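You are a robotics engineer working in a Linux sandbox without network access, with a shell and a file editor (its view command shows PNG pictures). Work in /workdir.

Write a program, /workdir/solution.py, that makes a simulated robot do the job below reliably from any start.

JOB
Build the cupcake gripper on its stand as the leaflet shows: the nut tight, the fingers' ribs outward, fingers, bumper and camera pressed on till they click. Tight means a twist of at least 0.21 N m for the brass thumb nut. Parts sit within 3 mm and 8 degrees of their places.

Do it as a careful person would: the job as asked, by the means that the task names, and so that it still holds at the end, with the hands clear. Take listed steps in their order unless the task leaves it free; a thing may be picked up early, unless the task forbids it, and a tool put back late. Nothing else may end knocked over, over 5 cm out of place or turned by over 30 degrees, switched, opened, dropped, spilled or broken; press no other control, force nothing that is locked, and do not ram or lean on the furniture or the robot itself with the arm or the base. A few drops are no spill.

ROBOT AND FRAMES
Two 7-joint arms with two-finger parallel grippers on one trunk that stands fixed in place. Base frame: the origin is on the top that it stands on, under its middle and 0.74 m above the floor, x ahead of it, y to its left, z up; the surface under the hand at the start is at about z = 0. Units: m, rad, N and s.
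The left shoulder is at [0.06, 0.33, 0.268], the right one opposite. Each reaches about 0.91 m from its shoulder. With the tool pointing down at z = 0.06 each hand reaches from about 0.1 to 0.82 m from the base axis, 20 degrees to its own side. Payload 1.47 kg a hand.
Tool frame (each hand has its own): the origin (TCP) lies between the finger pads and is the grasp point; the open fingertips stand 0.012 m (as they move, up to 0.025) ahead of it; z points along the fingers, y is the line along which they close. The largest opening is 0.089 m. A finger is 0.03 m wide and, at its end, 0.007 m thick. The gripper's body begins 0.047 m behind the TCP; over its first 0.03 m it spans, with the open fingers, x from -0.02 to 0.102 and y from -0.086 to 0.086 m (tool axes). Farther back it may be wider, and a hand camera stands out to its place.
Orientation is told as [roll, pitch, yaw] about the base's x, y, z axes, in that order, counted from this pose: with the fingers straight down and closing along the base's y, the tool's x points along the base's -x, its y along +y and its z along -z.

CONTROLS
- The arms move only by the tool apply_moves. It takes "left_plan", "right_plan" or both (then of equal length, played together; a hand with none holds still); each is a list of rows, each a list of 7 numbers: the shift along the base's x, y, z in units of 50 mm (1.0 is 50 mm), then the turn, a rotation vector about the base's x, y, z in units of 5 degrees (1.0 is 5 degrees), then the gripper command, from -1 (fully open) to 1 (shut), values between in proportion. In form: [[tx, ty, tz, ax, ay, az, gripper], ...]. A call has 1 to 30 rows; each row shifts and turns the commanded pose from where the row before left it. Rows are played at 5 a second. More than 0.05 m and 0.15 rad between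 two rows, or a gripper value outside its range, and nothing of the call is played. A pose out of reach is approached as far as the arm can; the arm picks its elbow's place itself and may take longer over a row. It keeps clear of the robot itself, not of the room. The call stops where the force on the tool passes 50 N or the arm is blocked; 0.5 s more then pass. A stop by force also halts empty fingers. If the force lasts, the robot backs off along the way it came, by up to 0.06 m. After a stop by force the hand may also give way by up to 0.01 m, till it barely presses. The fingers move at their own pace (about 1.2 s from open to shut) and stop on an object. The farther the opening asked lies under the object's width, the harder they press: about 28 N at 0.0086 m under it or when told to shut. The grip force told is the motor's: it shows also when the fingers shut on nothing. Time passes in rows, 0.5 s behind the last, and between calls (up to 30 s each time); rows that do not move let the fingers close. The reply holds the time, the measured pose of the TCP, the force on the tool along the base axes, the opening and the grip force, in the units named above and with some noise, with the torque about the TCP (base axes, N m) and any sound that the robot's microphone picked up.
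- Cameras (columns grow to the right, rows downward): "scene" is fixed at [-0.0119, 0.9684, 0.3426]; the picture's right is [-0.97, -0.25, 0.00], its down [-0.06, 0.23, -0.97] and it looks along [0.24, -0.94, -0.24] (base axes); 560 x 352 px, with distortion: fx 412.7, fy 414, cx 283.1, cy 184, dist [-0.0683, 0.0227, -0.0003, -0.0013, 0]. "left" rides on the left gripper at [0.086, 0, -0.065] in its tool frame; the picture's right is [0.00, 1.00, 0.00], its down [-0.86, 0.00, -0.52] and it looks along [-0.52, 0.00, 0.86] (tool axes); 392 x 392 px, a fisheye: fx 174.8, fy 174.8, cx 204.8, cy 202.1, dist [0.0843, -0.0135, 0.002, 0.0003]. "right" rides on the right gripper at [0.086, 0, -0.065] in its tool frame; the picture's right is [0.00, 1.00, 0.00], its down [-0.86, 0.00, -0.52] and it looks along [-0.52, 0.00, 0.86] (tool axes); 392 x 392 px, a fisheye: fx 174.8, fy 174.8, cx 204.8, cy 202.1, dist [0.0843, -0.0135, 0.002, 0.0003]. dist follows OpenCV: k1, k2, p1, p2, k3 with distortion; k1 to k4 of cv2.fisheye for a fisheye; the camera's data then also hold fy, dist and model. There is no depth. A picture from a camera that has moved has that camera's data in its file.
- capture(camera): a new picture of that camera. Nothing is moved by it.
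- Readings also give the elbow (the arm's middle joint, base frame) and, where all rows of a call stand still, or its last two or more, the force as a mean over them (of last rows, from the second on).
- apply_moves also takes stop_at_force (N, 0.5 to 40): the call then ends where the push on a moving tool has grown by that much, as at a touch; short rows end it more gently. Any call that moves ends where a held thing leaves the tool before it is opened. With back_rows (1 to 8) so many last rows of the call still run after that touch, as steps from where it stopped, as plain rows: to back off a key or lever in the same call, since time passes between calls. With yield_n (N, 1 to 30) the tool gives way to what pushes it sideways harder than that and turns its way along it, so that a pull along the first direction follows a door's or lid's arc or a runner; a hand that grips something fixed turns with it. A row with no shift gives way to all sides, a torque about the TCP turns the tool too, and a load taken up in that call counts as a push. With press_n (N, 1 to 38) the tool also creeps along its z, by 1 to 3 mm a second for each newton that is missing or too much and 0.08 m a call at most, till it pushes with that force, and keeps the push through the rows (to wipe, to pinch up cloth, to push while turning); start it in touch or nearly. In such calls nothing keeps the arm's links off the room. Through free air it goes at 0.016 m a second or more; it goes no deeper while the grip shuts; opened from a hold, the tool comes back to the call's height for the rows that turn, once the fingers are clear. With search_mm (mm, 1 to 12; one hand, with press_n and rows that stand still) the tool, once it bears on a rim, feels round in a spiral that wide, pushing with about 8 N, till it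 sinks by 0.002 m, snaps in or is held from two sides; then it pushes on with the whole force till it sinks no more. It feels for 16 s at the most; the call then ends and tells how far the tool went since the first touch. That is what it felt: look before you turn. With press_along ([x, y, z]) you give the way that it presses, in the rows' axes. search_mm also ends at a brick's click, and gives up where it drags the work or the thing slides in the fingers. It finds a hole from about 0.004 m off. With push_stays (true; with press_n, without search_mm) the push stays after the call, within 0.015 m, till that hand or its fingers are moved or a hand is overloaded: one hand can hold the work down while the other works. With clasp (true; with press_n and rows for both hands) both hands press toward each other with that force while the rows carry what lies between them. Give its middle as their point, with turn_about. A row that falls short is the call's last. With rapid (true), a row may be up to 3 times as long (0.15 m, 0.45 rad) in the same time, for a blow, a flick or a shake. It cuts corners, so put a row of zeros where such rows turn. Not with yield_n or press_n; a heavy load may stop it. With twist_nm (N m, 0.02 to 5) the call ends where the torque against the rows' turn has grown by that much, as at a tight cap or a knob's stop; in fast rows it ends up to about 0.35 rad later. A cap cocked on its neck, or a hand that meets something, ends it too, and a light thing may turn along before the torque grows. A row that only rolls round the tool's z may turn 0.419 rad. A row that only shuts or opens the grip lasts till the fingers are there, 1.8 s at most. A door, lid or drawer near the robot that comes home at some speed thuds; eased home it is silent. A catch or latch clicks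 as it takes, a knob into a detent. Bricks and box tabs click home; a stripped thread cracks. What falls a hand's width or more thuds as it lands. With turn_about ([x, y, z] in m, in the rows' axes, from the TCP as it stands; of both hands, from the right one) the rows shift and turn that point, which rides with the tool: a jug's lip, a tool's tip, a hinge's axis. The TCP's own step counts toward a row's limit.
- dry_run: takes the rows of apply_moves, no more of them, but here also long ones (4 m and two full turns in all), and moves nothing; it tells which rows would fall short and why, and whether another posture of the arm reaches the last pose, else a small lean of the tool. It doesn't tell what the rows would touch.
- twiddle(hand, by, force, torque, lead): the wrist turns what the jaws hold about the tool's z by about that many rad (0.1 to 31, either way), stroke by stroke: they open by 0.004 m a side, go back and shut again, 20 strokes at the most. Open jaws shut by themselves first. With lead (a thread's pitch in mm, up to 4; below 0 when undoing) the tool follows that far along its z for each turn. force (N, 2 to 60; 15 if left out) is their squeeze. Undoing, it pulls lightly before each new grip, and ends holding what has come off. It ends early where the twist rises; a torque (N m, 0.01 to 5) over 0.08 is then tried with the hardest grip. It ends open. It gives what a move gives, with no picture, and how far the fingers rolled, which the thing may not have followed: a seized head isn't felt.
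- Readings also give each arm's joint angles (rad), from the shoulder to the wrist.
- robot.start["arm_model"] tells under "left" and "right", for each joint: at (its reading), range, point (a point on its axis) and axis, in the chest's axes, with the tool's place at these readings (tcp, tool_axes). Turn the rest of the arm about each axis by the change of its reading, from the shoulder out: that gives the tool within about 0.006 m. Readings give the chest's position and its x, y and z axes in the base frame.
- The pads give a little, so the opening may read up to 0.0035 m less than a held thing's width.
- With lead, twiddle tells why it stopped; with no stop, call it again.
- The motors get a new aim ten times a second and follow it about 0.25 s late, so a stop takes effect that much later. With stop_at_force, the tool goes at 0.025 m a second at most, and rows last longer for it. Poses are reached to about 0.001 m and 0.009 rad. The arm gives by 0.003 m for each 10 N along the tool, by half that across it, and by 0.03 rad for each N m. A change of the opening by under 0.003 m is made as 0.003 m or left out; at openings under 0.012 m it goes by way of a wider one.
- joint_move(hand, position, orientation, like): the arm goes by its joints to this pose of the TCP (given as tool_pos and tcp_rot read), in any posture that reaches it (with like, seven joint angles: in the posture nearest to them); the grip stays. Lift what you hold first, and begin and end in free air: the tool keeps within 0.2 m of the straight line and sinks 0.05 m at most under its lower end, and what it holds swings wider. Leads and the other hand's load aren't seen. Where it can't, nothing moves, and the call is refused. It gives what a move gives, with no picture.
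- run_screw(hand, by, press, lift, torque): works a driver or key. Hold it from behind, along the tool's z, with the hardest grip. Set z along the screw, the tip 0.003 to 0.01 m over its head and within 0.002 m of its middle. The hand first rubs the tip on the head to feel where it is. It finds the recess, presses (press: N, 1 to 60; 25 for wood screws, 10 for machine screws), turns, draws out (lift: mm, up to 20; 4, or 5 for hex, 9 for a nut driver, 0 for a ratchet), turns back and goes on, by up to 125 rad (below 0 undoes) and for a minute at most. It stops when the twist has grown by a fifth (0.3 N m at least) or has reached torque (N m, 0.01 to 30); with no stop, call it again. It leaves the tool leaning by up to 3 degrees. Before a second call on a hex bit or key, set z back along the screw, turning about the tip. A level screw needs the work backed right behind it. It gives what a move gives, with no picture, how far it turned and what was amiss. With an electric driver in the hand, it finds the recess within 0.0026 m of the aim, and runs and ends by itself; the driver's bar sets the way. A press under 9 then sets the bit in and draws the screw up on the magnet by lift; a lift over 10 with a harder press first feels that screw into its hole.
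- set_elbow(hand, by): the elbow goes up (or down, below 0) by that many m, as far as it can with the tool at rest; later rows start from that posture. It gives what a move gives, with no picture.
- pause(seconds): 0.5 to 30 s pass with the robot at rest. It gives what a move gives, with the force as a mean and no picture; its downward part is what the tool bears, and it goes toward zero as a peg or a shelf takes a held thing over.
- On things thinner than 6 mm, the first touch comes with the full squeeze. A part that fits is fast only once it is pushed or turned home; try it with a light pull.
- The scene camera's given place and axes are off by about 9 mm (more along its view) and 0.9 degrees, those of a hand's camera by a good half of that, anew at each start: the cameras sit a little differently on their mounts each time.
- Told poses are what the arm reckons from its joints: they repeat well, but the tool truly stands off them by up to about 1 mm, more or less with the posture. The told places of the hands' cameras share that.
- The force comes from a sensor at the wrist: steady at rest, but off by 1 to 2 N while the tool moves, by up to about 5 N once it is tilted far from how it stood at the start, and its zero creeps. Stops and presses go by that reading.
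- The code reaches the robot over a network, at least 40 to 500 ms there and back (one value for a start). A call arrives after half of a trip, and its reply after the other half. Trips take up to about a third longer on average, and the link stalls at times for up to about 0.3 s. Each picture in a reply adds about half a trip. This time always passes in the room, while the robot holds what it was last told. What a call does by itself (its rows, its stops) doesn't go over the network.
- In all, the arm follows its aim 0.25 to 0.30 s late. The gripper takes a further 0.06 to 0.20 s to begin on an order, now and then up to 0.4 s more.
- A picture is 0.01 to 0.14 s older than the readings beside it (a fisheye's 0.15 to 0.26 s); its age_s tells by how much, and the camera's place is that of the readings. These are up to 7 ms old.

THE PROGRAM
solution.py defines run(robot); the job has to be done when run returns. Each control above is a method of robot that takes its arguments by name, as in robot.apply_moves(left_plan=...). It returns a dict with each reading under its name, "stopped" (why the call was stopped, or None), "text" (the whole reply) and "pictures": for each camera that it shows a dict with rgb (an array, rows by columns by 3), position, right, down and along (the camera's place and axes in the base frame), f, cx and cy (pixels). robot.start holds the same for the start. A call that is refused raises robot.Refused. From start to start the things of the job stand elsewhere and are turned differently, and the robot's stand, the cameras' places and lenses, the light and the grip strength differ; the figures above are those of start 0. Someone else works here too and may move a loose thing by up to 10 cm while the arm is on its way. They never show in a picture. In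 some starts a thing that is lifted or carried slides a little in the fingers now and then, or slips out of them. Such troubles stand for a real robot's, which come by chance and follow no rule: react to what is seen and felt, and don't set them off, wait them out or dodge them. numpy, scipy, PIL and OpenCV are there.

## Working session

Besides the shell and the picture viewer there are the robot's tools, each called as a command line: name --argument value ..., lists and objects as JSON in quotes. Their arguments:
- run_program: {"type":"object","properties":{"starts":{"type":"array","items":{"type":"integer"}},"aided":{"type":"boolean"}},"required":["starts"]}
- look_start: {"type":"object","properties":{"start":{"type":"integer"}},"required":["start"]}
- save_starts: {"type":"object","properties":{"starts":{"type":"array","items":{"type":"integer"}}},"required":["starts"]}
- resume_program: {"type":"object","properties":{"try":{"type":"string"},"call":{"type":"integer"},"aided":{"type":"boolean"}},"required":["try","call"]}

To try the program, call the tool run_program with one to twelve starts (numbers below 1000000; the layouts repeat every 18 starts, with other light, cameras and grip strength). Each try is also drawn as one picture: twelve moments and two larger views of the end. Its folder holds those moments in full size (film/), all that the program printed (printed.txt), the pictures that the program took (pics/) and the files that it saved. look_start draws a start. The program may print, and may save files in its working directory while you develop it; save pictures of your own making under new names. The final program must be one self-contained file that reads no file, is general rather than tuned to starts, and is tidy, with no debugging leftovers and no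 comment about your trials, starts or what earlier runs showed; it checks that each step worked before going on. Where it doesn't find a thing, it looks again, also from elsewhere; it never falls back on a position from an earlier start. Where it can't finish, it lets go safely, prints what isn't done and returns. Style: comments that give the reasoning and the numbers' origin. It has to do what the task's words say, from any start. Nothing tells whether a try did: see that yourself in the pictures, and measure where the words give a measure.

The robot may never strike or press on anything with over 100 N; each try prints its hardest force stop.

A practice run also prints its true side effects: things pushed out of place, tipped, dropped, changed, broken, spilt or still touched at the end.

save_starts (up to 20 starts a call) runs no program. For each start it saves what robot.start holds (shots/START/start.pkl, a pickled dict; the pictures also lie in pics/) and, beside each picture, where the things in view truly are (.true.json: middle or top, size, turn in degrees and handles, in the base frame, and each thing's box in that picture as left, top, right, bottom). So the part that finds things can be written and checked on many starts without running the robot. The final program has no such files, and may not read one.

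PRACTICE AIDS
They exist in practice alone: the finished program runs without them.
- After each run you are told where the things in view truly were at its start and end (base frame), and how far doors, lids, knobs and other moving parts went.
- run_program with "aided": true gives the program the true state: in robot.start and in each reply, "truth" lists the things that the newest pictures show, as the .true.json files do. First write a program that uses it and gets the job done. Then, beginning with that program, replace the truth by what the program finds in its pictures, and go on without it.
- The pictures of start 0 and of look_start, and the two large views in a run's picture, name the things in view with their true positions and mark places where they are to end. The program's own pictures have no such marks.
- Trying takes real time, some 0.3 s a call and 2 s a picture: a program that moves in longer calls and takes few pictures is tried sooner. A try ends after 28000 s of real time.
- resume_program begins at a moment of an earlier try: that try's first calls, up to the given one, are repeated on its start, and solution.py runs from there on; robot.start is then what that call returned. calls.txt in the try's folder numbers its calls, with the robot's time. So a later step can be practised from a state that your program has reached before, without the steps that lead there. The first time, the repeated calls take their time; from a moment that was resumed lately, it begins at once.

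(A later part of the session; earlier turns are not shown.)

```bash
cd /workdir && cat src/60_plan.py; cat dev/rep.py dev/tr.sh dev/sub.py
```

```text
# --------------------------------------------------------------------------
# Planning one move of a part: where to take it, with which hand, and where to put it
# --------------------------------------------------------------------------

class Step:
    """One step of the leaflet. `pinches` are the kind's pinches for it, `tips` the heights on
    the part where the fingertips may end. Above the table: `rim` is where the part's underside
    meets what it goes onto, `depth` where the hand takes it, `seat` where it ends."""

    def __init__(self, kind, pinches, tips, rim, depth, seat, press, clicks=False, lean=0):
        self.kind, self.pinches = KINDS[kind], KINDS[kind].pinches[pinches]
        self.tips, self.rim, self.depth, self.seat = (np.array(v) * MM for v in (tips, rim, depth, seat))
        self.press, self.clicks, self.lean = press, clicks, lean * DEG


# The disc is let go on the stud, since the mounts are in the jaws' way below that. The nut
# slides down to where the thread takes. Clicks take 20 to 25 N; a loose fit only needs feeling for.
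# For the camera the hand leans outward, which keeps it 10 mm off the fingers.
STEPS = [Step('hub', slice(2), (2, 4), 122, 66, 66, 8),
         Step('mount', slice(1), (16, 17.5, 19), 81, 68, 68, 10),
         Step('disc', slice(12), (3, 4.5), 122, 96.5, 87, 8),
         Step('nut', slice(12), (4, 6), 122, 103, 96, 8),
         Step('bumper', slice(12), (3, 6), 122, 114, 114, 20, clicks=True),
         Step('finger', slice(1), (30,), 106, 97, 97, 25, clicks=True),
         Step('camera', slice(12), (16, 20), 50, 40, 40, 25, clicks=True, lean=16)]

LEAST_GAP = 1.4 * MM        # for the pads: parts and stand are known to about 1 mm
HOVER = 0.06                # the way back from a grip; from there the camera sees the part whole
MOST_LEAN = 66 * DEG        # of the tool from straight down


def grip_frame(pinch, approach, side, along=0.0, depth=0.0):
    """The tool in the part's frame, the pads' tips `depth` past the pinch's point."""
    closing = side * pinch.axis
    across = np.cross(closing, approach)
    return frame(np.column_stack([across, closing, approach]),
                 pinch.point + along * across + (depth - tip_ahead(pinch.reads)) * approach)


def fitting_grips(step):
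    """The grips from above by which a part is put in its place, as (pinch, frames, worths)."""
    for pinch, side in itertools.product(step.pinches, (1, -1)):
        approach = turn(-side * step.lean * pinch.axis) @ -EZ
        frames = [grip_frame(pinch, approach, side, depth=pinch.point[2] - tips) for tips in step.tips]
        yield pinch, np.array(frames), 1 - 0.1 * np.arange(len(frames))


def turning_angle(pinch, rest, new_rest):
    """By how much a part turns about the jaws' line from one rest to the other, or None if it can't."""
    up, new_up = rest[2, :3], new_rest[2, :3]
    if abs(up @ pinch.axis) > 0.35 or abs((up - new_up) @ pinch.axis) > 0.35:
        return None
    angle = np.arctan2(np.cross(up, new_up) @ pinch.axis, up @ new_up - (up @ pinch.axis) * (new_up @ pinch.axis))
    return angle if abs(angle) < 2 * MOST_LEAN - 20 * DEG else None


def moves_to_upright(kind):
    """For each rest, how often the part has to be turned over till it is upright."""
    links = [[any(turning_angle(p, a, b) is not None for p in kind.pinches) for b in kind.rests] for a in kind.rests]
    return dijkstra(np.array(links, float), indices=0)


def moving_grips(part, new_rest):
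    """Grips by which a part can be set down in a rest, the least leaning first."""
    kind, found = part.kind, []
    rest = frame(part.pose[:3, :3], (0, 0, part.pose[2, 3]))
    offsets = np.array(list(itertools.product(np.arange(-12, 13, 2), np.arange(-3, 20)))) * MM
    for pinch in kind.pinches:
        angle = turning_angle(pinch, rest, kind.rests[new_rest])
        if angle is None:
            continue
        down = -unit(rest[2, :3] - (rest[2, :3] @ pinch.axis) * pinch.axis)
        for lean in angle / 2 + np.array([0, 10, -10, 20, -20, 35, -35, 45, -45, 55, -55, 65, -65]) * DEG:
            worst = max(abs(lean), abs(lean - angle))
            if worst < MOST_LEAN and (pinch.width < 0.07 or worst < DEG):
                found += [(worst / 1.5 - pinch.worth, len(found) + n, pinch, turn(lean * pinch.axis) @ down, side)
                          for n, side in enumerate((1, -1))]
    for _, _, pinch, approach, side in sorted(found, key=lambda f: f[:2]):
        base = grip_frame(pinch, approach, side)
        across, ahead = (pinch.patch @ base[:3, [0, 2]]).T[:, None] - offsets.T[..., None]
        covered = ((abs(across) < PAD_HALF_WIDTH) & (ahead < 0) & (ahead > -PAD_LENGTH)).mean(1)
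        worths = covered - 15 * abs(offsets[:, 0]) - 3 * offsets[:, 1]
        frames = np.tile(base, (len(offsets), 1, 1))
        frames[:, :3, 3] += offsets @ base[:3, [0, 2]].T
        tips = carried(frames, np.array([(x, y, tip_ahead(pinch.reads)) for x in (-0.015, 0.015)
                                         for y in np.array([-1, 1]) * (pinch.width / 2 + 7 * MM)]))
        good = (covered > 0.3) & ((pinch.width < 0.07) | (offsets[:, 0] == 0))
        for lying in (rest, kind.rests[new_rest]):
            good &= (tips @ lying[2, :3] + lying[2, 3]).min(1) > LEAST_GAP + 0.1 * MM
        best = np.nonzero(good)[0][np.argsort(-worths[good])][:60]
        if len(best):
            yield pinch, frames[best], worths[best]


def has_failed(failed, hand, tool):
    return any(h == hand and np.linalg.norm(pose[:3, 3] - tool[:3, 3]) < 0.015
               and np.linalg.norm(rotation_between(pose, tool)) < 8 * DEG for h, pose in failed)


class Reach:
    """One visit of a hand, to take a part or to leave it: the tool's poses on the way in and
    on the way out, the postures at their far ends, and how wide the jaws stand while empty."""

    def __init__(self, hand, way_in, way_out, opening, first, last, cost):
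        self.hand, self.way_in, self.way_out, self.opening = hand, way_in, way_out, opening
        self.first, self.last, self.cost = first, last, cost

    @property
    def tool(self):
        return self.way_in[-1]


class Move:
    """A part's move: its grip, the two visits, where it ends, and whether that is its place."""

    def __init__(self, pinch, grip, take, leave, goal, final):
        self.pinch, self.grip, self.take, self.leave, self.goal, self.final = pinch, grip, take, leave, goal, final


class Planner:
    """Plans for one part among the things as they now stand."""

    def __init__(self, arms, parked, things, stand, spots, failed):
        self.arms, self.parked, self.things, self.stand = arms, parked, things, stand
        self.spots, self.failed = spots, failed      # free places on the table; (hand, pose) that failed
        self.seat_visits = {}

    def room(self, hand, opening, extra=(), load=None):
        return Room(self.arms[hand], self.things + list(extra), opening, load, self.parked[hand])

    def visit(self, hand, way_in, way_out, opening, gap):
        """The best posture in which an arm gets along both ways, as a Reach, or None."""
        arm, tool = self.arms[hand], way_in[-1]
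        if has_failed(self.failed, hand, tool) or has_failed(self.failed, hand, way_in[0]):
            return None
        q = arm.postures(tool)
        if not len(q):
            return None
        inward, good_in = arm.follow(q, through(way_in[::-1], 0.015))
        outward, good_out = arm.follow(q, through(way_out, 0.015))
        room, best = self.room(hand, opening), None
        for index in np.nonzero(good_in & good_out)[0][:8]:
            trail = np.vstack([inward[:, index], outward[:, index]])
            body = room.body_gaps(trail).min()
            cost = arm.strain(trail).max() + 60 * max(0, 0.015 - body) + 200 * max(0, 5 * MM - gap)
            if body > 0 and (best is None or cost < best.cost):
                best = Reach(hand, way_in, way_out, opening, inward[-1, index], outward[-1, index], cost)
                if body > 0.015:
                    break
        return best

    def takes(self, part, pinch, frames, worths, hands=HANDS):
        """For the best of these grips that has room: (grip, visit) for each hand that reaches it."""
        tools, best = part.pose @ frames, None
        shut = self.room(HANDS[0], pinch.reads).hand_gaps(tools)
        tools, frames, worths, shut = (v[shut > LEAST_GAP] for v in (tools, frames, worths, shut))
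        for spare in (20, 12, 7) if len(tools) else ():
            opening = min(OPEN, pinch.width + spare * MM)
            gap = np.minimum(shut, self.room(HANDS[0], opening, [part]).hand_gaps(tools))
            scores = np.where(gap > LEAST_GAP, worths + 60 * gap.clip(max=4 * MM) + spare / 200, -np.inf)
            if scores.max() > (best[0] if best else -np.inf):
                best = scores.max(), scores.argmax(), opening, gap[scores.argmax()]
        if best is None:
            return []
        _, index, opening, gap = best
        tool, grip = tools[index], frames[index]
        back = -tool[:3, 2]
        outward = unit((part.middle - self.stand.pose[:3, 3]) * (1, 1, 0))
        ways_in = [[shifted(tool, HOVER * back), tool], [shifted(tool, HOVER * EZ), tool],
                   [shifted(tool, HOVER * EZ + 0.04 * outward), shifted(tool, 0.04 * outward), tool]]
        empty = self.room(HANDS[0], opening, [part])
        way_in = next((w for w in ways_in if empty.hand_gaps(through(w, 5 * MM)).min() > LEAST_GAP), None)
        # A part may touch its neighbour as it lies, or lie partly under the bracket.
        loaded = self.room(HANDS[0], pinch.reads, load=carried(inverse(grip), part.kind.skin))
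        least = min(loaded.hand_gaps(tool[None])[0], 0) - 0.7 * MM
        aside = 3 * MM * EZ + 0.03 * outward
        ways_out = [[tool, shifted(tool, HOVER * EZ)], [tool, shifted(tool, aside), shifted(tool, aside + HOVER * EZ)],
                    [tool, shifted(tool, HOVER * unit(back + EZ))]]
        way_out = next((w for w in ways_out if loaded.hand_gaps(through(w, 4 * MM)).min() > least), None)
        if way_in is None or way_out is None:
            return []
        # The table is known better than anything else, so nearness to it costs nothing.
        gap = min(gaps(carried(tool[None], empty.points), empty.radii, self.things, table=False)[0], 5 * MM)
        visits = [self.visit(hand, way_in, way_out, opening, gap) for hand in hands]
        return sorted(((grip, v) for v in visits if v), key=lambda pair: pair[1].cost)

    def leaves(self, hand, kind, pinch, grip, goal, rise):
        """The visit that brings a part down to a goal from `rise` above and backs off, or None."""
        tool = goal @ grip
        way_in = [shifted(tool, rise * EZ), tool]
        way_out = [tool, shifted(tool, -max(rise, HOVER) * tool[:3, 2])]
        gap = self.room(hand, pinch.reads).hand_gaps(through(way_in)).min()
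        for spare in (16, 10, 6) if gap > LEAST_GAP else ():
            opening = min(OPEN, pinch.width + spare * MM)
            free = self.room(hand, opening, [Thing(kind.shape, goal)]).hand_gaps(through(way_out)).min()
            if free > LEAST_GAP:
                return self.visit(hand, way_in, way_out, opening, min(gap, free))
        return None

    def connects(self, part, move):
        load = carried(inverse(move.grip), part.kind.skin)
        return self.room(move.take.hand, move.pinch.reads, load=load).route(move.take.last, move.leave.first) is not None

    def fitting(self, part, step, seats, first_only=False):
        """The best move of an upright part straight to one of the seats, or None."""
        moves, rise = [], step.rim - step.depth + 0.04
        for pinch, frames, worths in fitting_grips(step):
            for grip, take in self.takes(part, pinch, frames, worths):
                for seat in seats:
                    goal = shifted(seat, (step.depth - step.seat) * EZ)
                    key = (take.hand, *np.round(goal @ grip, 3).ravel())
                    if key not in self.seat_visits:
                        self.seat_visits[key] = self.leaves(take.hand, part.kind, pinch, grip, goal, rise)
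                    if self.seat_visits[key]:
                        moves.append(Move(pinch, grip, take, self.seat_visits[key], goal, True))
            if moves and first_only:
                return moves[0]
        moves.sort(key=lambda m: m.take.cost + 2 * m.leave.cost + 0.2 * np.linalg.norm(m.take.last - m.leave.first))
        return next((m for m in moves[:8] if self.connects(part, m)), None)

    def better_rests(self, part):
        counts = moves_to_upright(part.kind)
        return [r for r in np.argsort(counts) if counts[r] < counts[part.kind.rest_of(part.pose)]]

    def gets_on(self, part, step, seats):
        """Whether a part that lay so could then be fitted, or at least turned toward upright."""
        if part.kind.rest_of(part.pose) == 0:
            return self.fitting(part, step, seats, first_only=True) is not None
        return any(self.takes(part, *grips) for rest in self.better_rests(part)
                   for grips in itertools.islice(moving_grips(part, rest), 8))

    def places(self, hand, kind, pinch, grip, rest, posture):
        """Ways to set a held part down in a rest, as (visit, goal): four for each free spot."""
        loaded = self.room(hand, pinch.reads, load=carried(inverse(grip), kind.skin))
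        for spot in self.spots:
            goals = [kind.lying(rest, spot, yaw) for yaw in np.arange(0, 360, 30) * DEG]
            clear = gaps(carried(np.array(goals) @ grip, loaded.points), loaded.radii, self.things, table=False)
            ways = [(self.leaves(hand, kind, pinch, grip, goal, 0.05), goal) for goal, gap in zip(goals, clear) if gap > 0.012]
            yield from sorted((way for way in ways if way[0]),
                              key=lambda way: way[0].cost + 0.3 * np.linalg.norm(posture - way[0].first))[:4]

    def setting_down(self, part, rest, step, seats):
        """A move to a free place on the table, in a given rest, from where the job gets on."""
        takes = ((pinch, grip, take) for pinch, frames, worths in moving_grips(part, rest)
                 for grip, take in self.takes(part, pinch, frames, worths))
        for pinch, grip, take in itertools.islice(takes, 4):
            for leave, goal in self.places(take.hand, part.kind, pinch, grip, rest, take.last):
                move = Move(pinch, grip, take, leave, goal, False)
                if self.gets_on(Part(part.kind, goal, 0), step, seats) and self.connects(part, move):
                    return move
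        return None

    def next_move(self, part, step, seats, straight_in=True):
        """Fit the part if that can be done now; else turn it toward upright; else move it into the open."""
        rest = part.kind.rest_of(part.pose)
        move = self.fitting(part, step, seats) if rest == 0 and straight_in else None
        for new_rest in self.better_rests(part) + [rest]:
            move = move or self.setting_down(part, new_rest, step, seats)
        return move
exec(open('/workdir/dev/load.py').read())
import time
_h=open('/workdir/dev/hook.py').read(); exec(_h[_h.index('def _restore'):_h.index('def _after')]); exec(_h[_h.index('def _ps'):_h.index('def _saw')])
def loadrun(r): return pickle.load(open(glob.glob(f'/workdir/runs/{r}*')[0]+'/dev.pkl','rb'))
class Fake:
    class Refused(Exception): pass
    def __init__(s,st): s.start={**st['reading'],**st['start']}
def job_at(st):
    j=Job(Fake(st)); _restore(j,st); return j
def entry(D,n): return min(D['log'],key=lambda e:abs(e['n']-n))
def replay(e):
    j=job_at(e['state']); j.robot.capture=lambda camera:{'pictures':{camera:e['pic']}}
    return j,j.view(e['hand'])
def panel(s,things,N=300,gain=1.0):
    z=max(1,round(N/s.patch.size)); a=cv2.resize(overlay(s.patch,things,zoom=z+1,gain=gain),(N,N),interpolation=cv2.INTER_AREA)
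    e=np.zeros((s.patch.size,)*2+(3,)); e[...,1]=s.evidence[...,0]; e[...,2]=s.evidence[...,-1] if len(s.paints)>1 else 0; e[...,0]=0.6*(1-s.weight[...,0])
    return [a,cv2.resize((e*255).astype('u1'),(N,N),interpolation=cv2.INTER_NEAREST)]
def lab(im,t):
    im=np.ascontiguousarray(im); cv2.putText(im,t,(3,14),0,0.45,(255,255,255),1); return im
def truth_parts(e,name=None):
    return [Part(*truepose(t),0) for t in e['truth'] or [] if 'leaf' not in t['name'] and 'board' not in t['name'] and (name is None or truepose(t)[0].name==name)]
#!/bin/bash
# tr.sh run [from] [to] : trace without joint moves and captures
f=$(ls -d /workdir/runs/$1* | head -1)/trace.txt
awk -v a=${2:-0} -v b=${3:-99999} '/^[0-9]+ /{n=$1} n>=a && n<=b' $f | grep -v "^[0-9]* capture" | grep -v "^[0-9]* joint . dq=0\.[0-2].*w [0-9.]* [0-9.]*$" | sed 's/, /,/g' | cut -c1-${W:-230}
def sub(f,a,b):
    import glob
    f=f if '/' in f else glob.glob(f'/workdir/src/{f}*.py')[0]
    s=open(f).read(); assert s.count(a)==1,(f,s.count(a),a); open(f,'w').write(s.replace(a,b))
def between(f,a,b,new):
    import glob
    f=f if '/' in f else glob.glob(f'/workdir/src/{f}*.py')[0]
    s=open(f).read(); i=s.index(a); j=s.index(b,i) if b else len(s); open(f,'w').write(s[:i]+new+s[j:])
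```

```bash
cd /workdir && cat src/50_arm.py src/40_finders.py; ls runs shots dev
```

```text
# --------------------------------------------------------------------------
# The arms: kinematics, and room to move
# --------------------------------------------------------------------------

FINGERS_DOWN = np.diag([-1.0, 1.0, -1.0])       # the tool's axes at roll, pitch and yaw 0
LIMIT_MARGIN = 0.15     # rad; nearer to a joint's end the arm swings its elbow about


class Arm:
    """One arm as the chain of joint axes in robot.start. All methods take stacks of postures."""

    def __init__(self, start, hand):
        model = start['arm_model'][hand]
        chest = frame(np.array(start['chest axes']).T, start['chest position'])
        self.at = np.array(model['at'])
        self.low, self.high = np.array(model['range']).T + [[LIMIT_MARGIN], [-LIMIT_MARGIN]]
        self.low[3] = 0.55      # the elbow is straight at 0.40
        self.points = carried(chest, np.array(model['point']))
        self.axes = np.array([chest[:3, :3] @ unit(a) for a in model['axis']])
        self.tool = chest @ frame(np.array(model['tool_axes']).T, model['tcp'])
        self.crosses = np.array([np.cross(np.eye(3), a) for a in self.axes])
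        self.shoulder = self.points[0]

    def chain(self, q):
        """The tool's frames, and a point on each joint's axis and that axis."""
        q = np.atleast_2d(q)
        sines, versines = np.sin(q - self.at)[..., None, None], 1 - np.cos(q - self.at)[..., None, None]
        turns = np.eye(3) + sines * self.crosses + versines * (self.crosses @ self.crosses)
        link = np.tile(np.eye(4), (len(q), 1, 1))
        points, axes = np.empty((2, len(q), 7, 3))
        for j in range(7):
            points[:, j], axes[:, j] = carried(link, self.points[j:j + 1])[:, 0], link[:, :3, :3] @ self.axes[j]
            link[:, :3, :3] = link[:, :3, :3] @ turns[:, j]
            link[:, :3, 3] = points[:, j] - link[:, :3, :3] @ self.points[j]
        return link @ self.tool, points, axes

    def reach(self, target, q, rounds, swivel=None):
        """Least-norm steps toward a pose, as the robot's own controller takes them. With
        `swivel`, the spare freedom draws the third joint there. Gives postures and which are good."""
        q = np.array(q, float)
        for done in range(rounds):
            tool, points, axes = self.chain(q)
            error = np.hstack([target[:3, 3] - tool[:, :3, 3], 0.3 * Rotation.from_matrix(
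                target[:3, :3] @ tool[:, :3, :3].transpose(0, 2, 1)).as_rotvec()])
            jacobian = np.concatenate([np.cross(axes, tool[:, None, :3, 3] - points), 0.3 * axes], 2)
            step = np.zeros_like(q)
            if swivel is not None and done < rounds - 6:
                step[:, 2] = 0.5 * (swivel - q[:, 2])
            square = jacobian.transpose(0, 2, 1) @ jacobian + 1e-4 * np.eye(6)
            step += (jacobian @ np.linalg.solve(square, (error - (step[:, None] @ jacobian)[:, 0])[..., None]))[..., 0]
            q += step / np.maximum(1, abs(step).max(1, keepdims=True) / 0.4)
        if swivel is not None:
            q = wrap(q - (self.low + self.high) / 2) + (self.low + self.high) / 2
        return q, (np.linalg.norm(error, axis=1) < MM) & self.allows(q)

    def allows(self, q):
        return ((q > self.low) & (q < self.high)).all(-1)

    def azimuth(self, point):
        """The first joint's angle that faces a point."""
        return np.arctan2(point[1] - self.shoulder[1], point[0] - self.shoulder[0]) * np.sign(self.axes[0, 2])

    def postures(self, target):
        """Postures for a pose, the most natural first: elbow up, wrist straight, joints off their ends."""
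        wrist = target[:3, 3] - 0.247 * target[:3, 2]       # the wrist's axis lies 76 mm beside this
        if np.linalg.norm(wrist - self.shoulder) > 0.73:
            return np.zeros((0, 7))
        seeds = np.array([[self.azimuth(wrist), 0.1, swivel, 1.9, roll, 1.1, 0]
                          for swivel in (0, -0.7, 0.7, -1.4, 1.4) for roll in (0, -1.5, 1.5, 3)])
        tool = self.chain(seeds)[0]
        seeds[:, 6] = np.arctan2(tool[:, :3, 1] @ target[:3, 0], tool[:, :3, 0] @ target[:3, 0])
        seeds[:, 6] *= np.sign(self.axes[6] @ self.tool[:3, 2])
        q, good = self.reach(target, seeds, 30, swivel=seeds[:, 2])
        q = q[good][np.unique(q[good].round(1), axis=0, return_index=True)[1]]
        return q[np.argsort(self.strain(q))]

    def strain(self, q):
        room = np.minimum(q - self.low, self.high - q)
        return abs(q[..., 2]) + 0.5 * abs(q[..., 4]) + 0.1 * abs(q[..., 6]) + 3 * np.maximum(0, 0.4 - room).sum(-1)

    def follow(self, q, poses):
        """The postures that straight moves through these poses lead to from each of q,
        as [pose, q], and which of q get through."""
        trail, good = [], np.ones(len(q), bool)
        for pose in poses:
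            moved, fine = self.reach(pose, q, 5)
            good &= fine & (abs(moved - q).max(1) < 0.4)
            q = moved
            trail.append(q)
        return np.array(trail), good

    def links(self, q):
        """The tool's frames, and the middles of the balls that stand for the links."""
        tool, points, axes = self.chain(q)
        along = ((points[:, 3] - points[:, 4]) * axes[:, 4]).sum(1, keepdims=True)
        bend = points[:, 4] + along * axes[:, 4]            # where the forearm turns onto its axis
        heel = tool[:, :3, 3] - 0.247 * tool[:, :3, 2]
        stretches = ((points[:, 1], points[:, 2], 6), (points[:, 3], bend, 2), (0.8 * bend + 0.2 * points[:, 4], points[:, 4], 7),
                     (heel, points[:, 6], 3))
        return tool, np.concatenate([np.linspace(a, b, n, axis=1) for a, b, n in stretches], axis=1)


# Upper arm, elbow, forearm, wrist.
LINK_RADII = np.array([65] * 6 + [70, 60] + [50] * 6 + [55] + [50, 50, 45]) * MM
UPPER_ARM, FOREARM_ON = slice(0, 6), slice(6, None)
LINK_BALL = Shape(rod(55, (-50, 50), 'white', sides=8))

PALM_SKIN = PALM.skin(18 * MM)
JAW_SKINS = JAW.pieces[0].skin(6 * MM), JAW.pieces[1].skin(14 * MM)


def hand_points(opening):
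    """Points on the gripper (tool frame) and their radii; the sparse ones have 3 mm to spare."""
    pads, links = (np.vstack([carried(jaw, skin) for jaw in jaw_frames(opening)]) for skin in JAW_SKINS)
    points = np.vstack([pads, links, PALM_SKIN])
    return points, np.where(np.arange(len(points)) < len(pads), 0, 3 * MM)


def gaps(points, radii, things, enough=0.04, table=True):
    """For each set of balls [set, ball], its least distance from the things and the table."""
    radii = np.broadcast_to(radii, points.shape[:2])
    least = np.minimum((points[..., 2] - radii).min(1) if table else np.full(len(points), enough), enough)
    low, high, widest = points.min((0, 1)), points.max((0, 1)), radii.max()
    for thing in things:
        middle, reach = thing.middle, thing.shape.radius + enough
        if np.linalg.norm(middle - middle.clip(low, high)) < reach + widest:
            near = ((points - middle) ** 2).sum(-1) < (reach + radii) ** 2
            np.minimum.at(least, np.nonzero(near)[0], thing.distance(points[near]) - radii[near])
    return least


def ball_gaps(points, radii, others, other_radii):
    """The same against other balls [set, ball]."""
    squares = (points ** 2).sum(-1)[..., None] + (others ** 2).sum(-1)[:, None] - 2 * points @ others.transpose(0, 2, 1)
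    return (np.sqrt(squares.clip(0)) - radii[:, None] - other_radii).min((1, 2))


def straight(a, b, step=0.01, angle=0.08):
    """Poses on the straight way from a to b, without a."""
    twist = rotation_between(a, b)
    shift = b[:3, 3] - a[:3, 3]
    count = max(1, int(np.ceil(max(np.linalg.norm(shift) / step, np.linalg.norm(twist) / angle) - 1e-6)))
    return [frame(turn(t * twist) @ a[:3, :3], a[:3, 3] + t * shift) for t in np.arange(1, count + 1) / count]


def through(poses, step=0.01):
    """Poses along a chain of straight ways, with its start."""
    return np.array([poses[0]] + [p for a, b in zip(poses, poses[1:]) for p in straight(a, b, step)])


class Room:
    """What one arm, with its hand at an opening and perhaps a load, has to keep clear of."""

    def __init__(self, arm, things, opening, load=None, other_arm=None):
        self.arm, self.things, self.other_arm = arm, things, other_arm
        self.points, self.radii = hand_points(opening)
        if load is not None:
            self.points, self.radii = np.vstack([self.points, load]), np.r_[self.radii, np.zeros(len(load))]

    def hand_gaps(self, tools):
        return gaps(carried(tools, self.points), self.radii, self.things)

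    def body_gaps(self, q):
        """The links against the things, and links and hand against the robot itself."""
        tool, balls = self.arm.links(q)
        hand, radii = carried(tool, self.points[::3]), self.radii[::3] + 8 * MM
        least = np.minimum.reduce([
            gaps(balls[:, FOREARM_ON], LINK_RADII[FOREARM_ON], self.things),
            gaps(balls[:, UPPER_ARM], LINK_RADII[UPPER_ARM],
                 [t for t in self.things if np.linalg.norm(t.pose[:2, 3] - self.arm.shoulder[:2]) > 0.02]),
            gaps(hand, radii, ROBOT_BODY, table=False),
            ball_gaps(hand, radii, balls[:, :12], LINK_RADII[:12] - 10 * MM),
            ball_gaps(balls[:, 13:], LINK_RADII[13:], balls[:, :3], LINK_RADII[:3])])
        if self.other_arm is not None:
            others, other_radii = self.other_arm
            least = np.minimum(least, ball_gaps(np.hstack([balls, hand]), np.r_[LINK_RADII, radii],
                                                others[None], other_radii + 20 * MM))
        return least

    def is_free(self, a, b, ends):
        """Whether the straight way in joint space keeps 30 mm clear. Near one of the `ends`
        (place, gap) that has less, it need only get better by 1 mm in 6."""
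        q = np.linspace(a, b, int(abs(b - a).max() / 0.025) + 2)
        for part in (q[len(q) % 5::5], q):      # a coarse pass first: most bad ways fail on it
            if len(part):
                tool = self.arm.chain(part)[0]
                wanted = np.min([gap - 2 * MM + np.linalg.norm(tool[:, :3, 3] - place, axis=1) / 6
                                 for place, gap in ends], axis=0).clip(max=0.03)
                if (self.hand_gaps(tool) < wanted).any() or (self.body_gaps(part) < self.leeway).any():
                    return False
        return True

    def route(self, start, goal):
        """Postures from start to goal between which the joints can move straight, or None."""
        arm, both = self.arm, np.array([start, goal])
        tools = arm.chain(both)[0]
        ends = list(zip(tools[:, :3, 3], self.hand_gaps(tools)))
        self.leeway = min(5 * MM, self.body_gaps(both).min() - 2 * MM)
        nodes = [start, goal]
        for q, tool in zip(both, tools):
            # Stops on the way: straight above either end, and drawn in toward a high posture.
            trail, _ = arm.follow([q], [shifted(tool, h * EZ) for h in np.arange(1, 14) * 0.02])
            nodes += [s for s in trail[2::3, 0] if arm.allows(s)]
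            for first, last in ((q[0], q[6]), (q[0], goal[6]), (0.0, q[6])):
                high = np.array([first, *HIGH_POSTURE, last])
                nodes += [high, (q + high) / 2]
        nodes = np.array(nodes)
        lengths = np.linalg.norm((nodes[:, None] - nodes) * (1, 1, 0.7, 0.7, 0.4, 0.4, 0.25), axis=2) + 0.15
        checked = set()
        for _ in range(150):
            before = dijkstra(lengths, indices=0, return_predecessors=True)[1]
            if before[1] < 0:
                return None
            way = [1]
            while way[0]:
                way.insert(0, before[way[0]])
            for i, j in zip(way, way[1:]):
                if (i, j) not in checked and not self.is_free(nodes[i], nodes[j], ends):
                    lengths[i, j] = lengths[j, i] = np.inf
                    break
                checked.add((i, j))
            else:
                return nodes[way]
        return None


HIGH_POSTURE = [-0.6, 0, 2.05, 0, 1.69]     # joints 2 to 6: fingers down, 0.4 m up, 0.3 m out


# --------------------------------------------------------------------------
# Finding the stand, the leaflet and the board
# --------------------------------------------------------------------------

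ROBOT_BODY = [Thing(MAST, np.eye(4))] + [Thing(COLUMN, flat(0.06, y, 0)) for y in (0.33, -0.33)]


def map_of(view, height, step, known, margin=4 * MM):
    """A view as a map on a level plane, and where nothing known stands in the way on it."""
    half = 1.5 * (view.eye[2] - height)     # out to 56 degrees from straight down
    patch = Patch(view, np.array([*view.eye[:2], height]), half, int(2 * half / step), level=True)
    return patch, patch.shown & ~patch.cover(view.own + known, margin)


def plate_guesses(view):
    """Grey spots of the plate's size with the table around them, as (score, place)."""
    patch, free = map_of(view, PLATE_TOP, 4 * MM, ROBOT_BODY, 15 * MM)
    radius = np.hypot(*np.indices((81, 81)) - 40) * patch.step
    core, ring = radius < 0.07, abs(radius - 0.135) < 0.02      # the plate's corners are at 0.107
    grey = np.where(free, patch.evidence('grey'), 0.5).astype(np.float32)
    scores = cv2.filter2D(grey, -1, core / core.sum() - ring / ring.sum(), borderType=cv2.BORDER_REPLICATE)
    peaks = np.argwhere((scores == ndimage.maximum_filter(scores, 41)) & (scores > 0.45))
    return [(scores[row, col], patch.points(col, row)) for row, col in peaks]


def hole_spots(view, centre):
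    """The middles of the small dark spots around a place, on the plane of the plate's top."""
    patch = Patch(view, np.array([*centre[:2], PLATE_TOP]), 0.14, 400, level=True)
    light = blurred(patch.rgb.mean(-1), 1)
    depth = 1 - light / (cv2.morphologyEx(light, cv2.MORPH_CLOSE, np.ones((15, 15))) + 1)
    peak = ndimage.maximum_filter(depth, 15)
    labels, count = ndimage.label((depth > 0.5 * peak) & (peak > 0.15))
    usable = patch.shown & ~patch.cover(view.own, 8 * MM)
    spots = []
    for index, where in enumerate(ndimage.find_objects(labels), 1):
        blob = labels[where] == index
        # The holes are about 5 mm wide.
        if 10 < blob.sum() * (patch.step / MM) ** 2 < 50 and max(blob.shape) < 13 and usable[where].all():
            row, col = ndimage.center_of_mass(depth[where] * blob)
            spots.append(patch.points(col + where[1].start, row + where[0].start))
    return np.array(spots).reshape(-1, 3)


def hole_grid(spots):
    """The plate's frame (x toward some corner) from the spots, or None. The camera's height
    may be 7 % off before it is calibrated, so the pitch is sought too, and given as a share."""
    if len(spots) < 40:
        return None
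    places = spots[:, 0] + 1j * spots[:, 1]
    steps = (HOLE_PITCH * np.arange(0.9, 1.1, 0.01)[:, None] * np.exp(1j * np.arange(0, 90, 0.5) * DEG)).ravel()
    counted = places / steps[:, None]
    phases = np.exp(2j * np.pi * counted.real).mean(1), np.exp(2j * np.pi * counted.imag).mean(1)
    best = np.argmax(np.minimum(abs(phases[0]), abs(phases[1])))
    offset = (np.angle(phases[0][best]) + 1j * np.angle(phases[1][best])) / (2 * np.pi)
    index = np.round(counted[best] - offset)
    index = index[abs(counted[best] - offset - index) < 0.2]
    if len(index) < 40:
        return None
    # The 12 x 12 window that holds most holes must be the only one, or a rim row is unseen.
    start = np.round(index.mean()) + 0.5 + 0.5j
    middles = (start + np.arange(-4, 4)[:, None] + 1j * np.arange(-4, 4)).ravel()
    off = index - middles[:, None]
    counts = (np.maximum(abs(off.real), abs(off.imag)) < 6).sum(1)
    if counts.max() < 40 or counts.max() - np.sort(counts)[-2] < 3:
        return None
    middle = (middles[counts.argmax()] + offset) * steps[best]
    return flat(middle.real, middle.imag, np.angle(steps[best]) + 45 * DEG), abs(steps[best]) / HOLE_PITCH


def holes_at(spots, plate, scale=1.0):
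    """Which spots are holes, and those holes' true places in the stand's frame."""
    square = turn(45 * DEG * EZ)
    index = (carried(inverse(plate), spots) @ square.T)[:, :2] / (HOLE_PITCH * scale)
    nearest = np.floor(index) + 0.5
    good = (abs(index - nearest).max(1) < 0.2) & (abs(nearest).max(1) < 6) & (abs(nearest).min(1) < 5)
    return good, np.column_stack([nearest[good] * HOLE_PITCH, np.full(good.sum(), PLATE_TOP)]) @ square


def calibrate(views, centre):
    """A hand camera sits up to 15 mm and a degree off its told place. Its error and the
    plate's frame follow together from the holes as seen from several sides.
    Gives (correction, plate, holes seen by each view), or None."""
    seen, first = [], None
    for view in views:
        spots = hole_spots(view, centre)
        grid = hole_grid(spots)
        if grid:
            first = grid[0] if first is None else first
            yaw = yaw_of(first) + wrap(yaw_of(grid[0]) - yaw_of(first), 90 * DEG)
            good, holes = holes_at(spots, flat(*grid[0][:2, 3], yaw), grid[1])
            seen.append((view, holes, view.pixels(spots[good])))
    if len(seen) < 3:
        return None

    def errors(x):
        mount, plate = frame(turn(x[3:6]), x[:3]), flat(*x[6:])
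        return [view.pixels(carried(plate, holes), view.told @ mount) - pixels for view, holes, pixels in seen]

    x = np.array([0, 0, 0, 0, 0, 0, *first[:2, 3], yaw_of(first)])
    while len(seen) >= 3:
        x = least_squares(lambda x: np.concatenate(errors(x), axis=None), x, loss='soft_l1', f_scale=0.5, x_scale='jac').x
        sizes = [np.median(np.linalg.norm(e, axis=1)) for e in errors(x)]
        if max(sizes) < 1.5:        # pixels; a grid counted a row off is 10 or more out
            sides = np.array([view.told[:2, 0] for view, _, _ in seen])
            aside = np.array([(x[6:8] - view.told[:2, 3]) @ view.told[:2, 0] for view, _, _ in seen])
            if np.linalg.norm(sides.mean(0)) > 0.6 or np.ptp(aside) < 0.07:
                return None         # too much alike to tell the camera's error from the plate's place
            return frame(turn(x[3:6]), x[:3]), flat(*x[6:]), [(view, holes) for view, holes, _ in seen]
        del seen[int(np.argmax(sizes))]
    return None


def bracket_side(plate, seen):
    """The stand's frame: of the plate's four turns, the one whose bracket hides no hole that was seen."""
    def clashes(stand):
        count = 0
        for view, holes in seen:
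            holes = carried(plate, holes)
            crossings = holes + (view.eye - holes) * (BRACKET.middle[2] - PLATE_TOP) / (view.eye[2] - PLATE_TOP)
            count += (Thing(Shape(BRACKET), stand).distance(crossings) < 0).sum()
        return count
    return min((plate @ flat(0, 0, k * 90 * DEG) for k in range(4)), key=clashes)


def find_leaflet(views, stand):
    """The leaflet faces the stand, so the nearest point of the largest pale area is on its foot."""
    known, best = ROBOT_BODY + [stand], (0, None)
    for view in views:
        patch, free = map_of(view, 0, 5 * MM, known, 20 * MM)
        labels, count = ndimage.label(ndimage.binary_opening(free & (patch.evidence('white') > 0.5), iterations=4))
        for index in range(1, count + 1):
            points = patch.points(*np.nonzero(labels == index)[::-1]) - stand.pose[:3, 3]
            away = np.linalg.norm(points, axis=1)
            area = (away < 0.4).sum() * patch.step ** 2
            if area > max(best[0], 0.015):
                best = area, points[away < away.min() + 15 * MM].mean(0)
    if best[1] is None:
        return None
    pose = flat(*(stand.pose[:2, 3] + best[1][:2]), np.arctan2(best[1][1], best[1][0]))
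    sights = [Sight(view, pose[:3, 3], 0.4, ['white'], known, size=128) for view in views]
    sights = sorted(sights, key=lambda s: -s.agreement(LEAFLET, pose)[1])[:4]
    for _ in range(3):
        pose = refine(sights, LEAFLET, pose)[0]
    return Thing(LEAFLET, pose) if max(s.agreement(LEAFLET, pose)[0] for s in sights) > 0.7 else None


def find_board(views, known):
    """The board differs little from the table in hue: it is matched as a pattern, a third
    brighter than the table, with four dark slots 50 mm apart."""
    best = (0.6, None)
    for view in views:
        patch, free = map_of(view, 15 * MM, 4 * MM, known)
        plain = free & (np.maximum(patch.evidence('orange'), patch.evidence('white')) < 0.5)
        red = np.where(plain, patch.rgb[..., 0] / view.table[0], 1).astype(np.float32)
        red = np.pad(red, 33, constant_values=1)
        offsets = (np.indices((67, 67))[::-1] - 33).transpose(1, 2, 0) * patch.step @ patch.axes[:2, :2].T
        for yaw in np.arange(0, 180, 5) * DEG:
            along, across = abs(offsets @ turn(yaw * EZ)[:2, :2]).transpose(2, 0, 1) / MM
            slots = (abs(abs(along - 50) - 25) < 6.5) & (across < 9.5)
            pattern = blurred(1 + 0.35 * ((along < 112) & (across < 33)) - 0.9 * slots, 0.7)
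            scores = cv2.matchTemplate(red, pattern, cv2.TM_CCOEFF_NORMED)
            row, col = np.unravel_index(scores.argmax(), scores.shape)
            if scores.max() > best[0]:
                best = scores.max(), Thing(BOARD, flat(*patch.points(col, row)[:2], yaw))
    return best[1]
dev:
build.py
cal0.py
e1.py
e10.py
e11.py
e12_full.py
e2.py
e3.py
e4.py
e5.py
e6.py
e7.py
e8.py
e9.py
e9lib.py
hook.py
kin0.py
load.py
maps.py
plantest.py
pre.py
rep.py
sub.py
t1.py
tr.sh
view.py
xl2.py
xlib.py

runs:
002_start0
003_start0
004_start0
005_start0
006_start0
007_start0
008_start0
009_start0
010_start0
011_start0
012_start0
013_start0
014_start0

shots:
0
1
10
11
12
13
14
15
16
17
2
3
4
5
6
7
8
9
```

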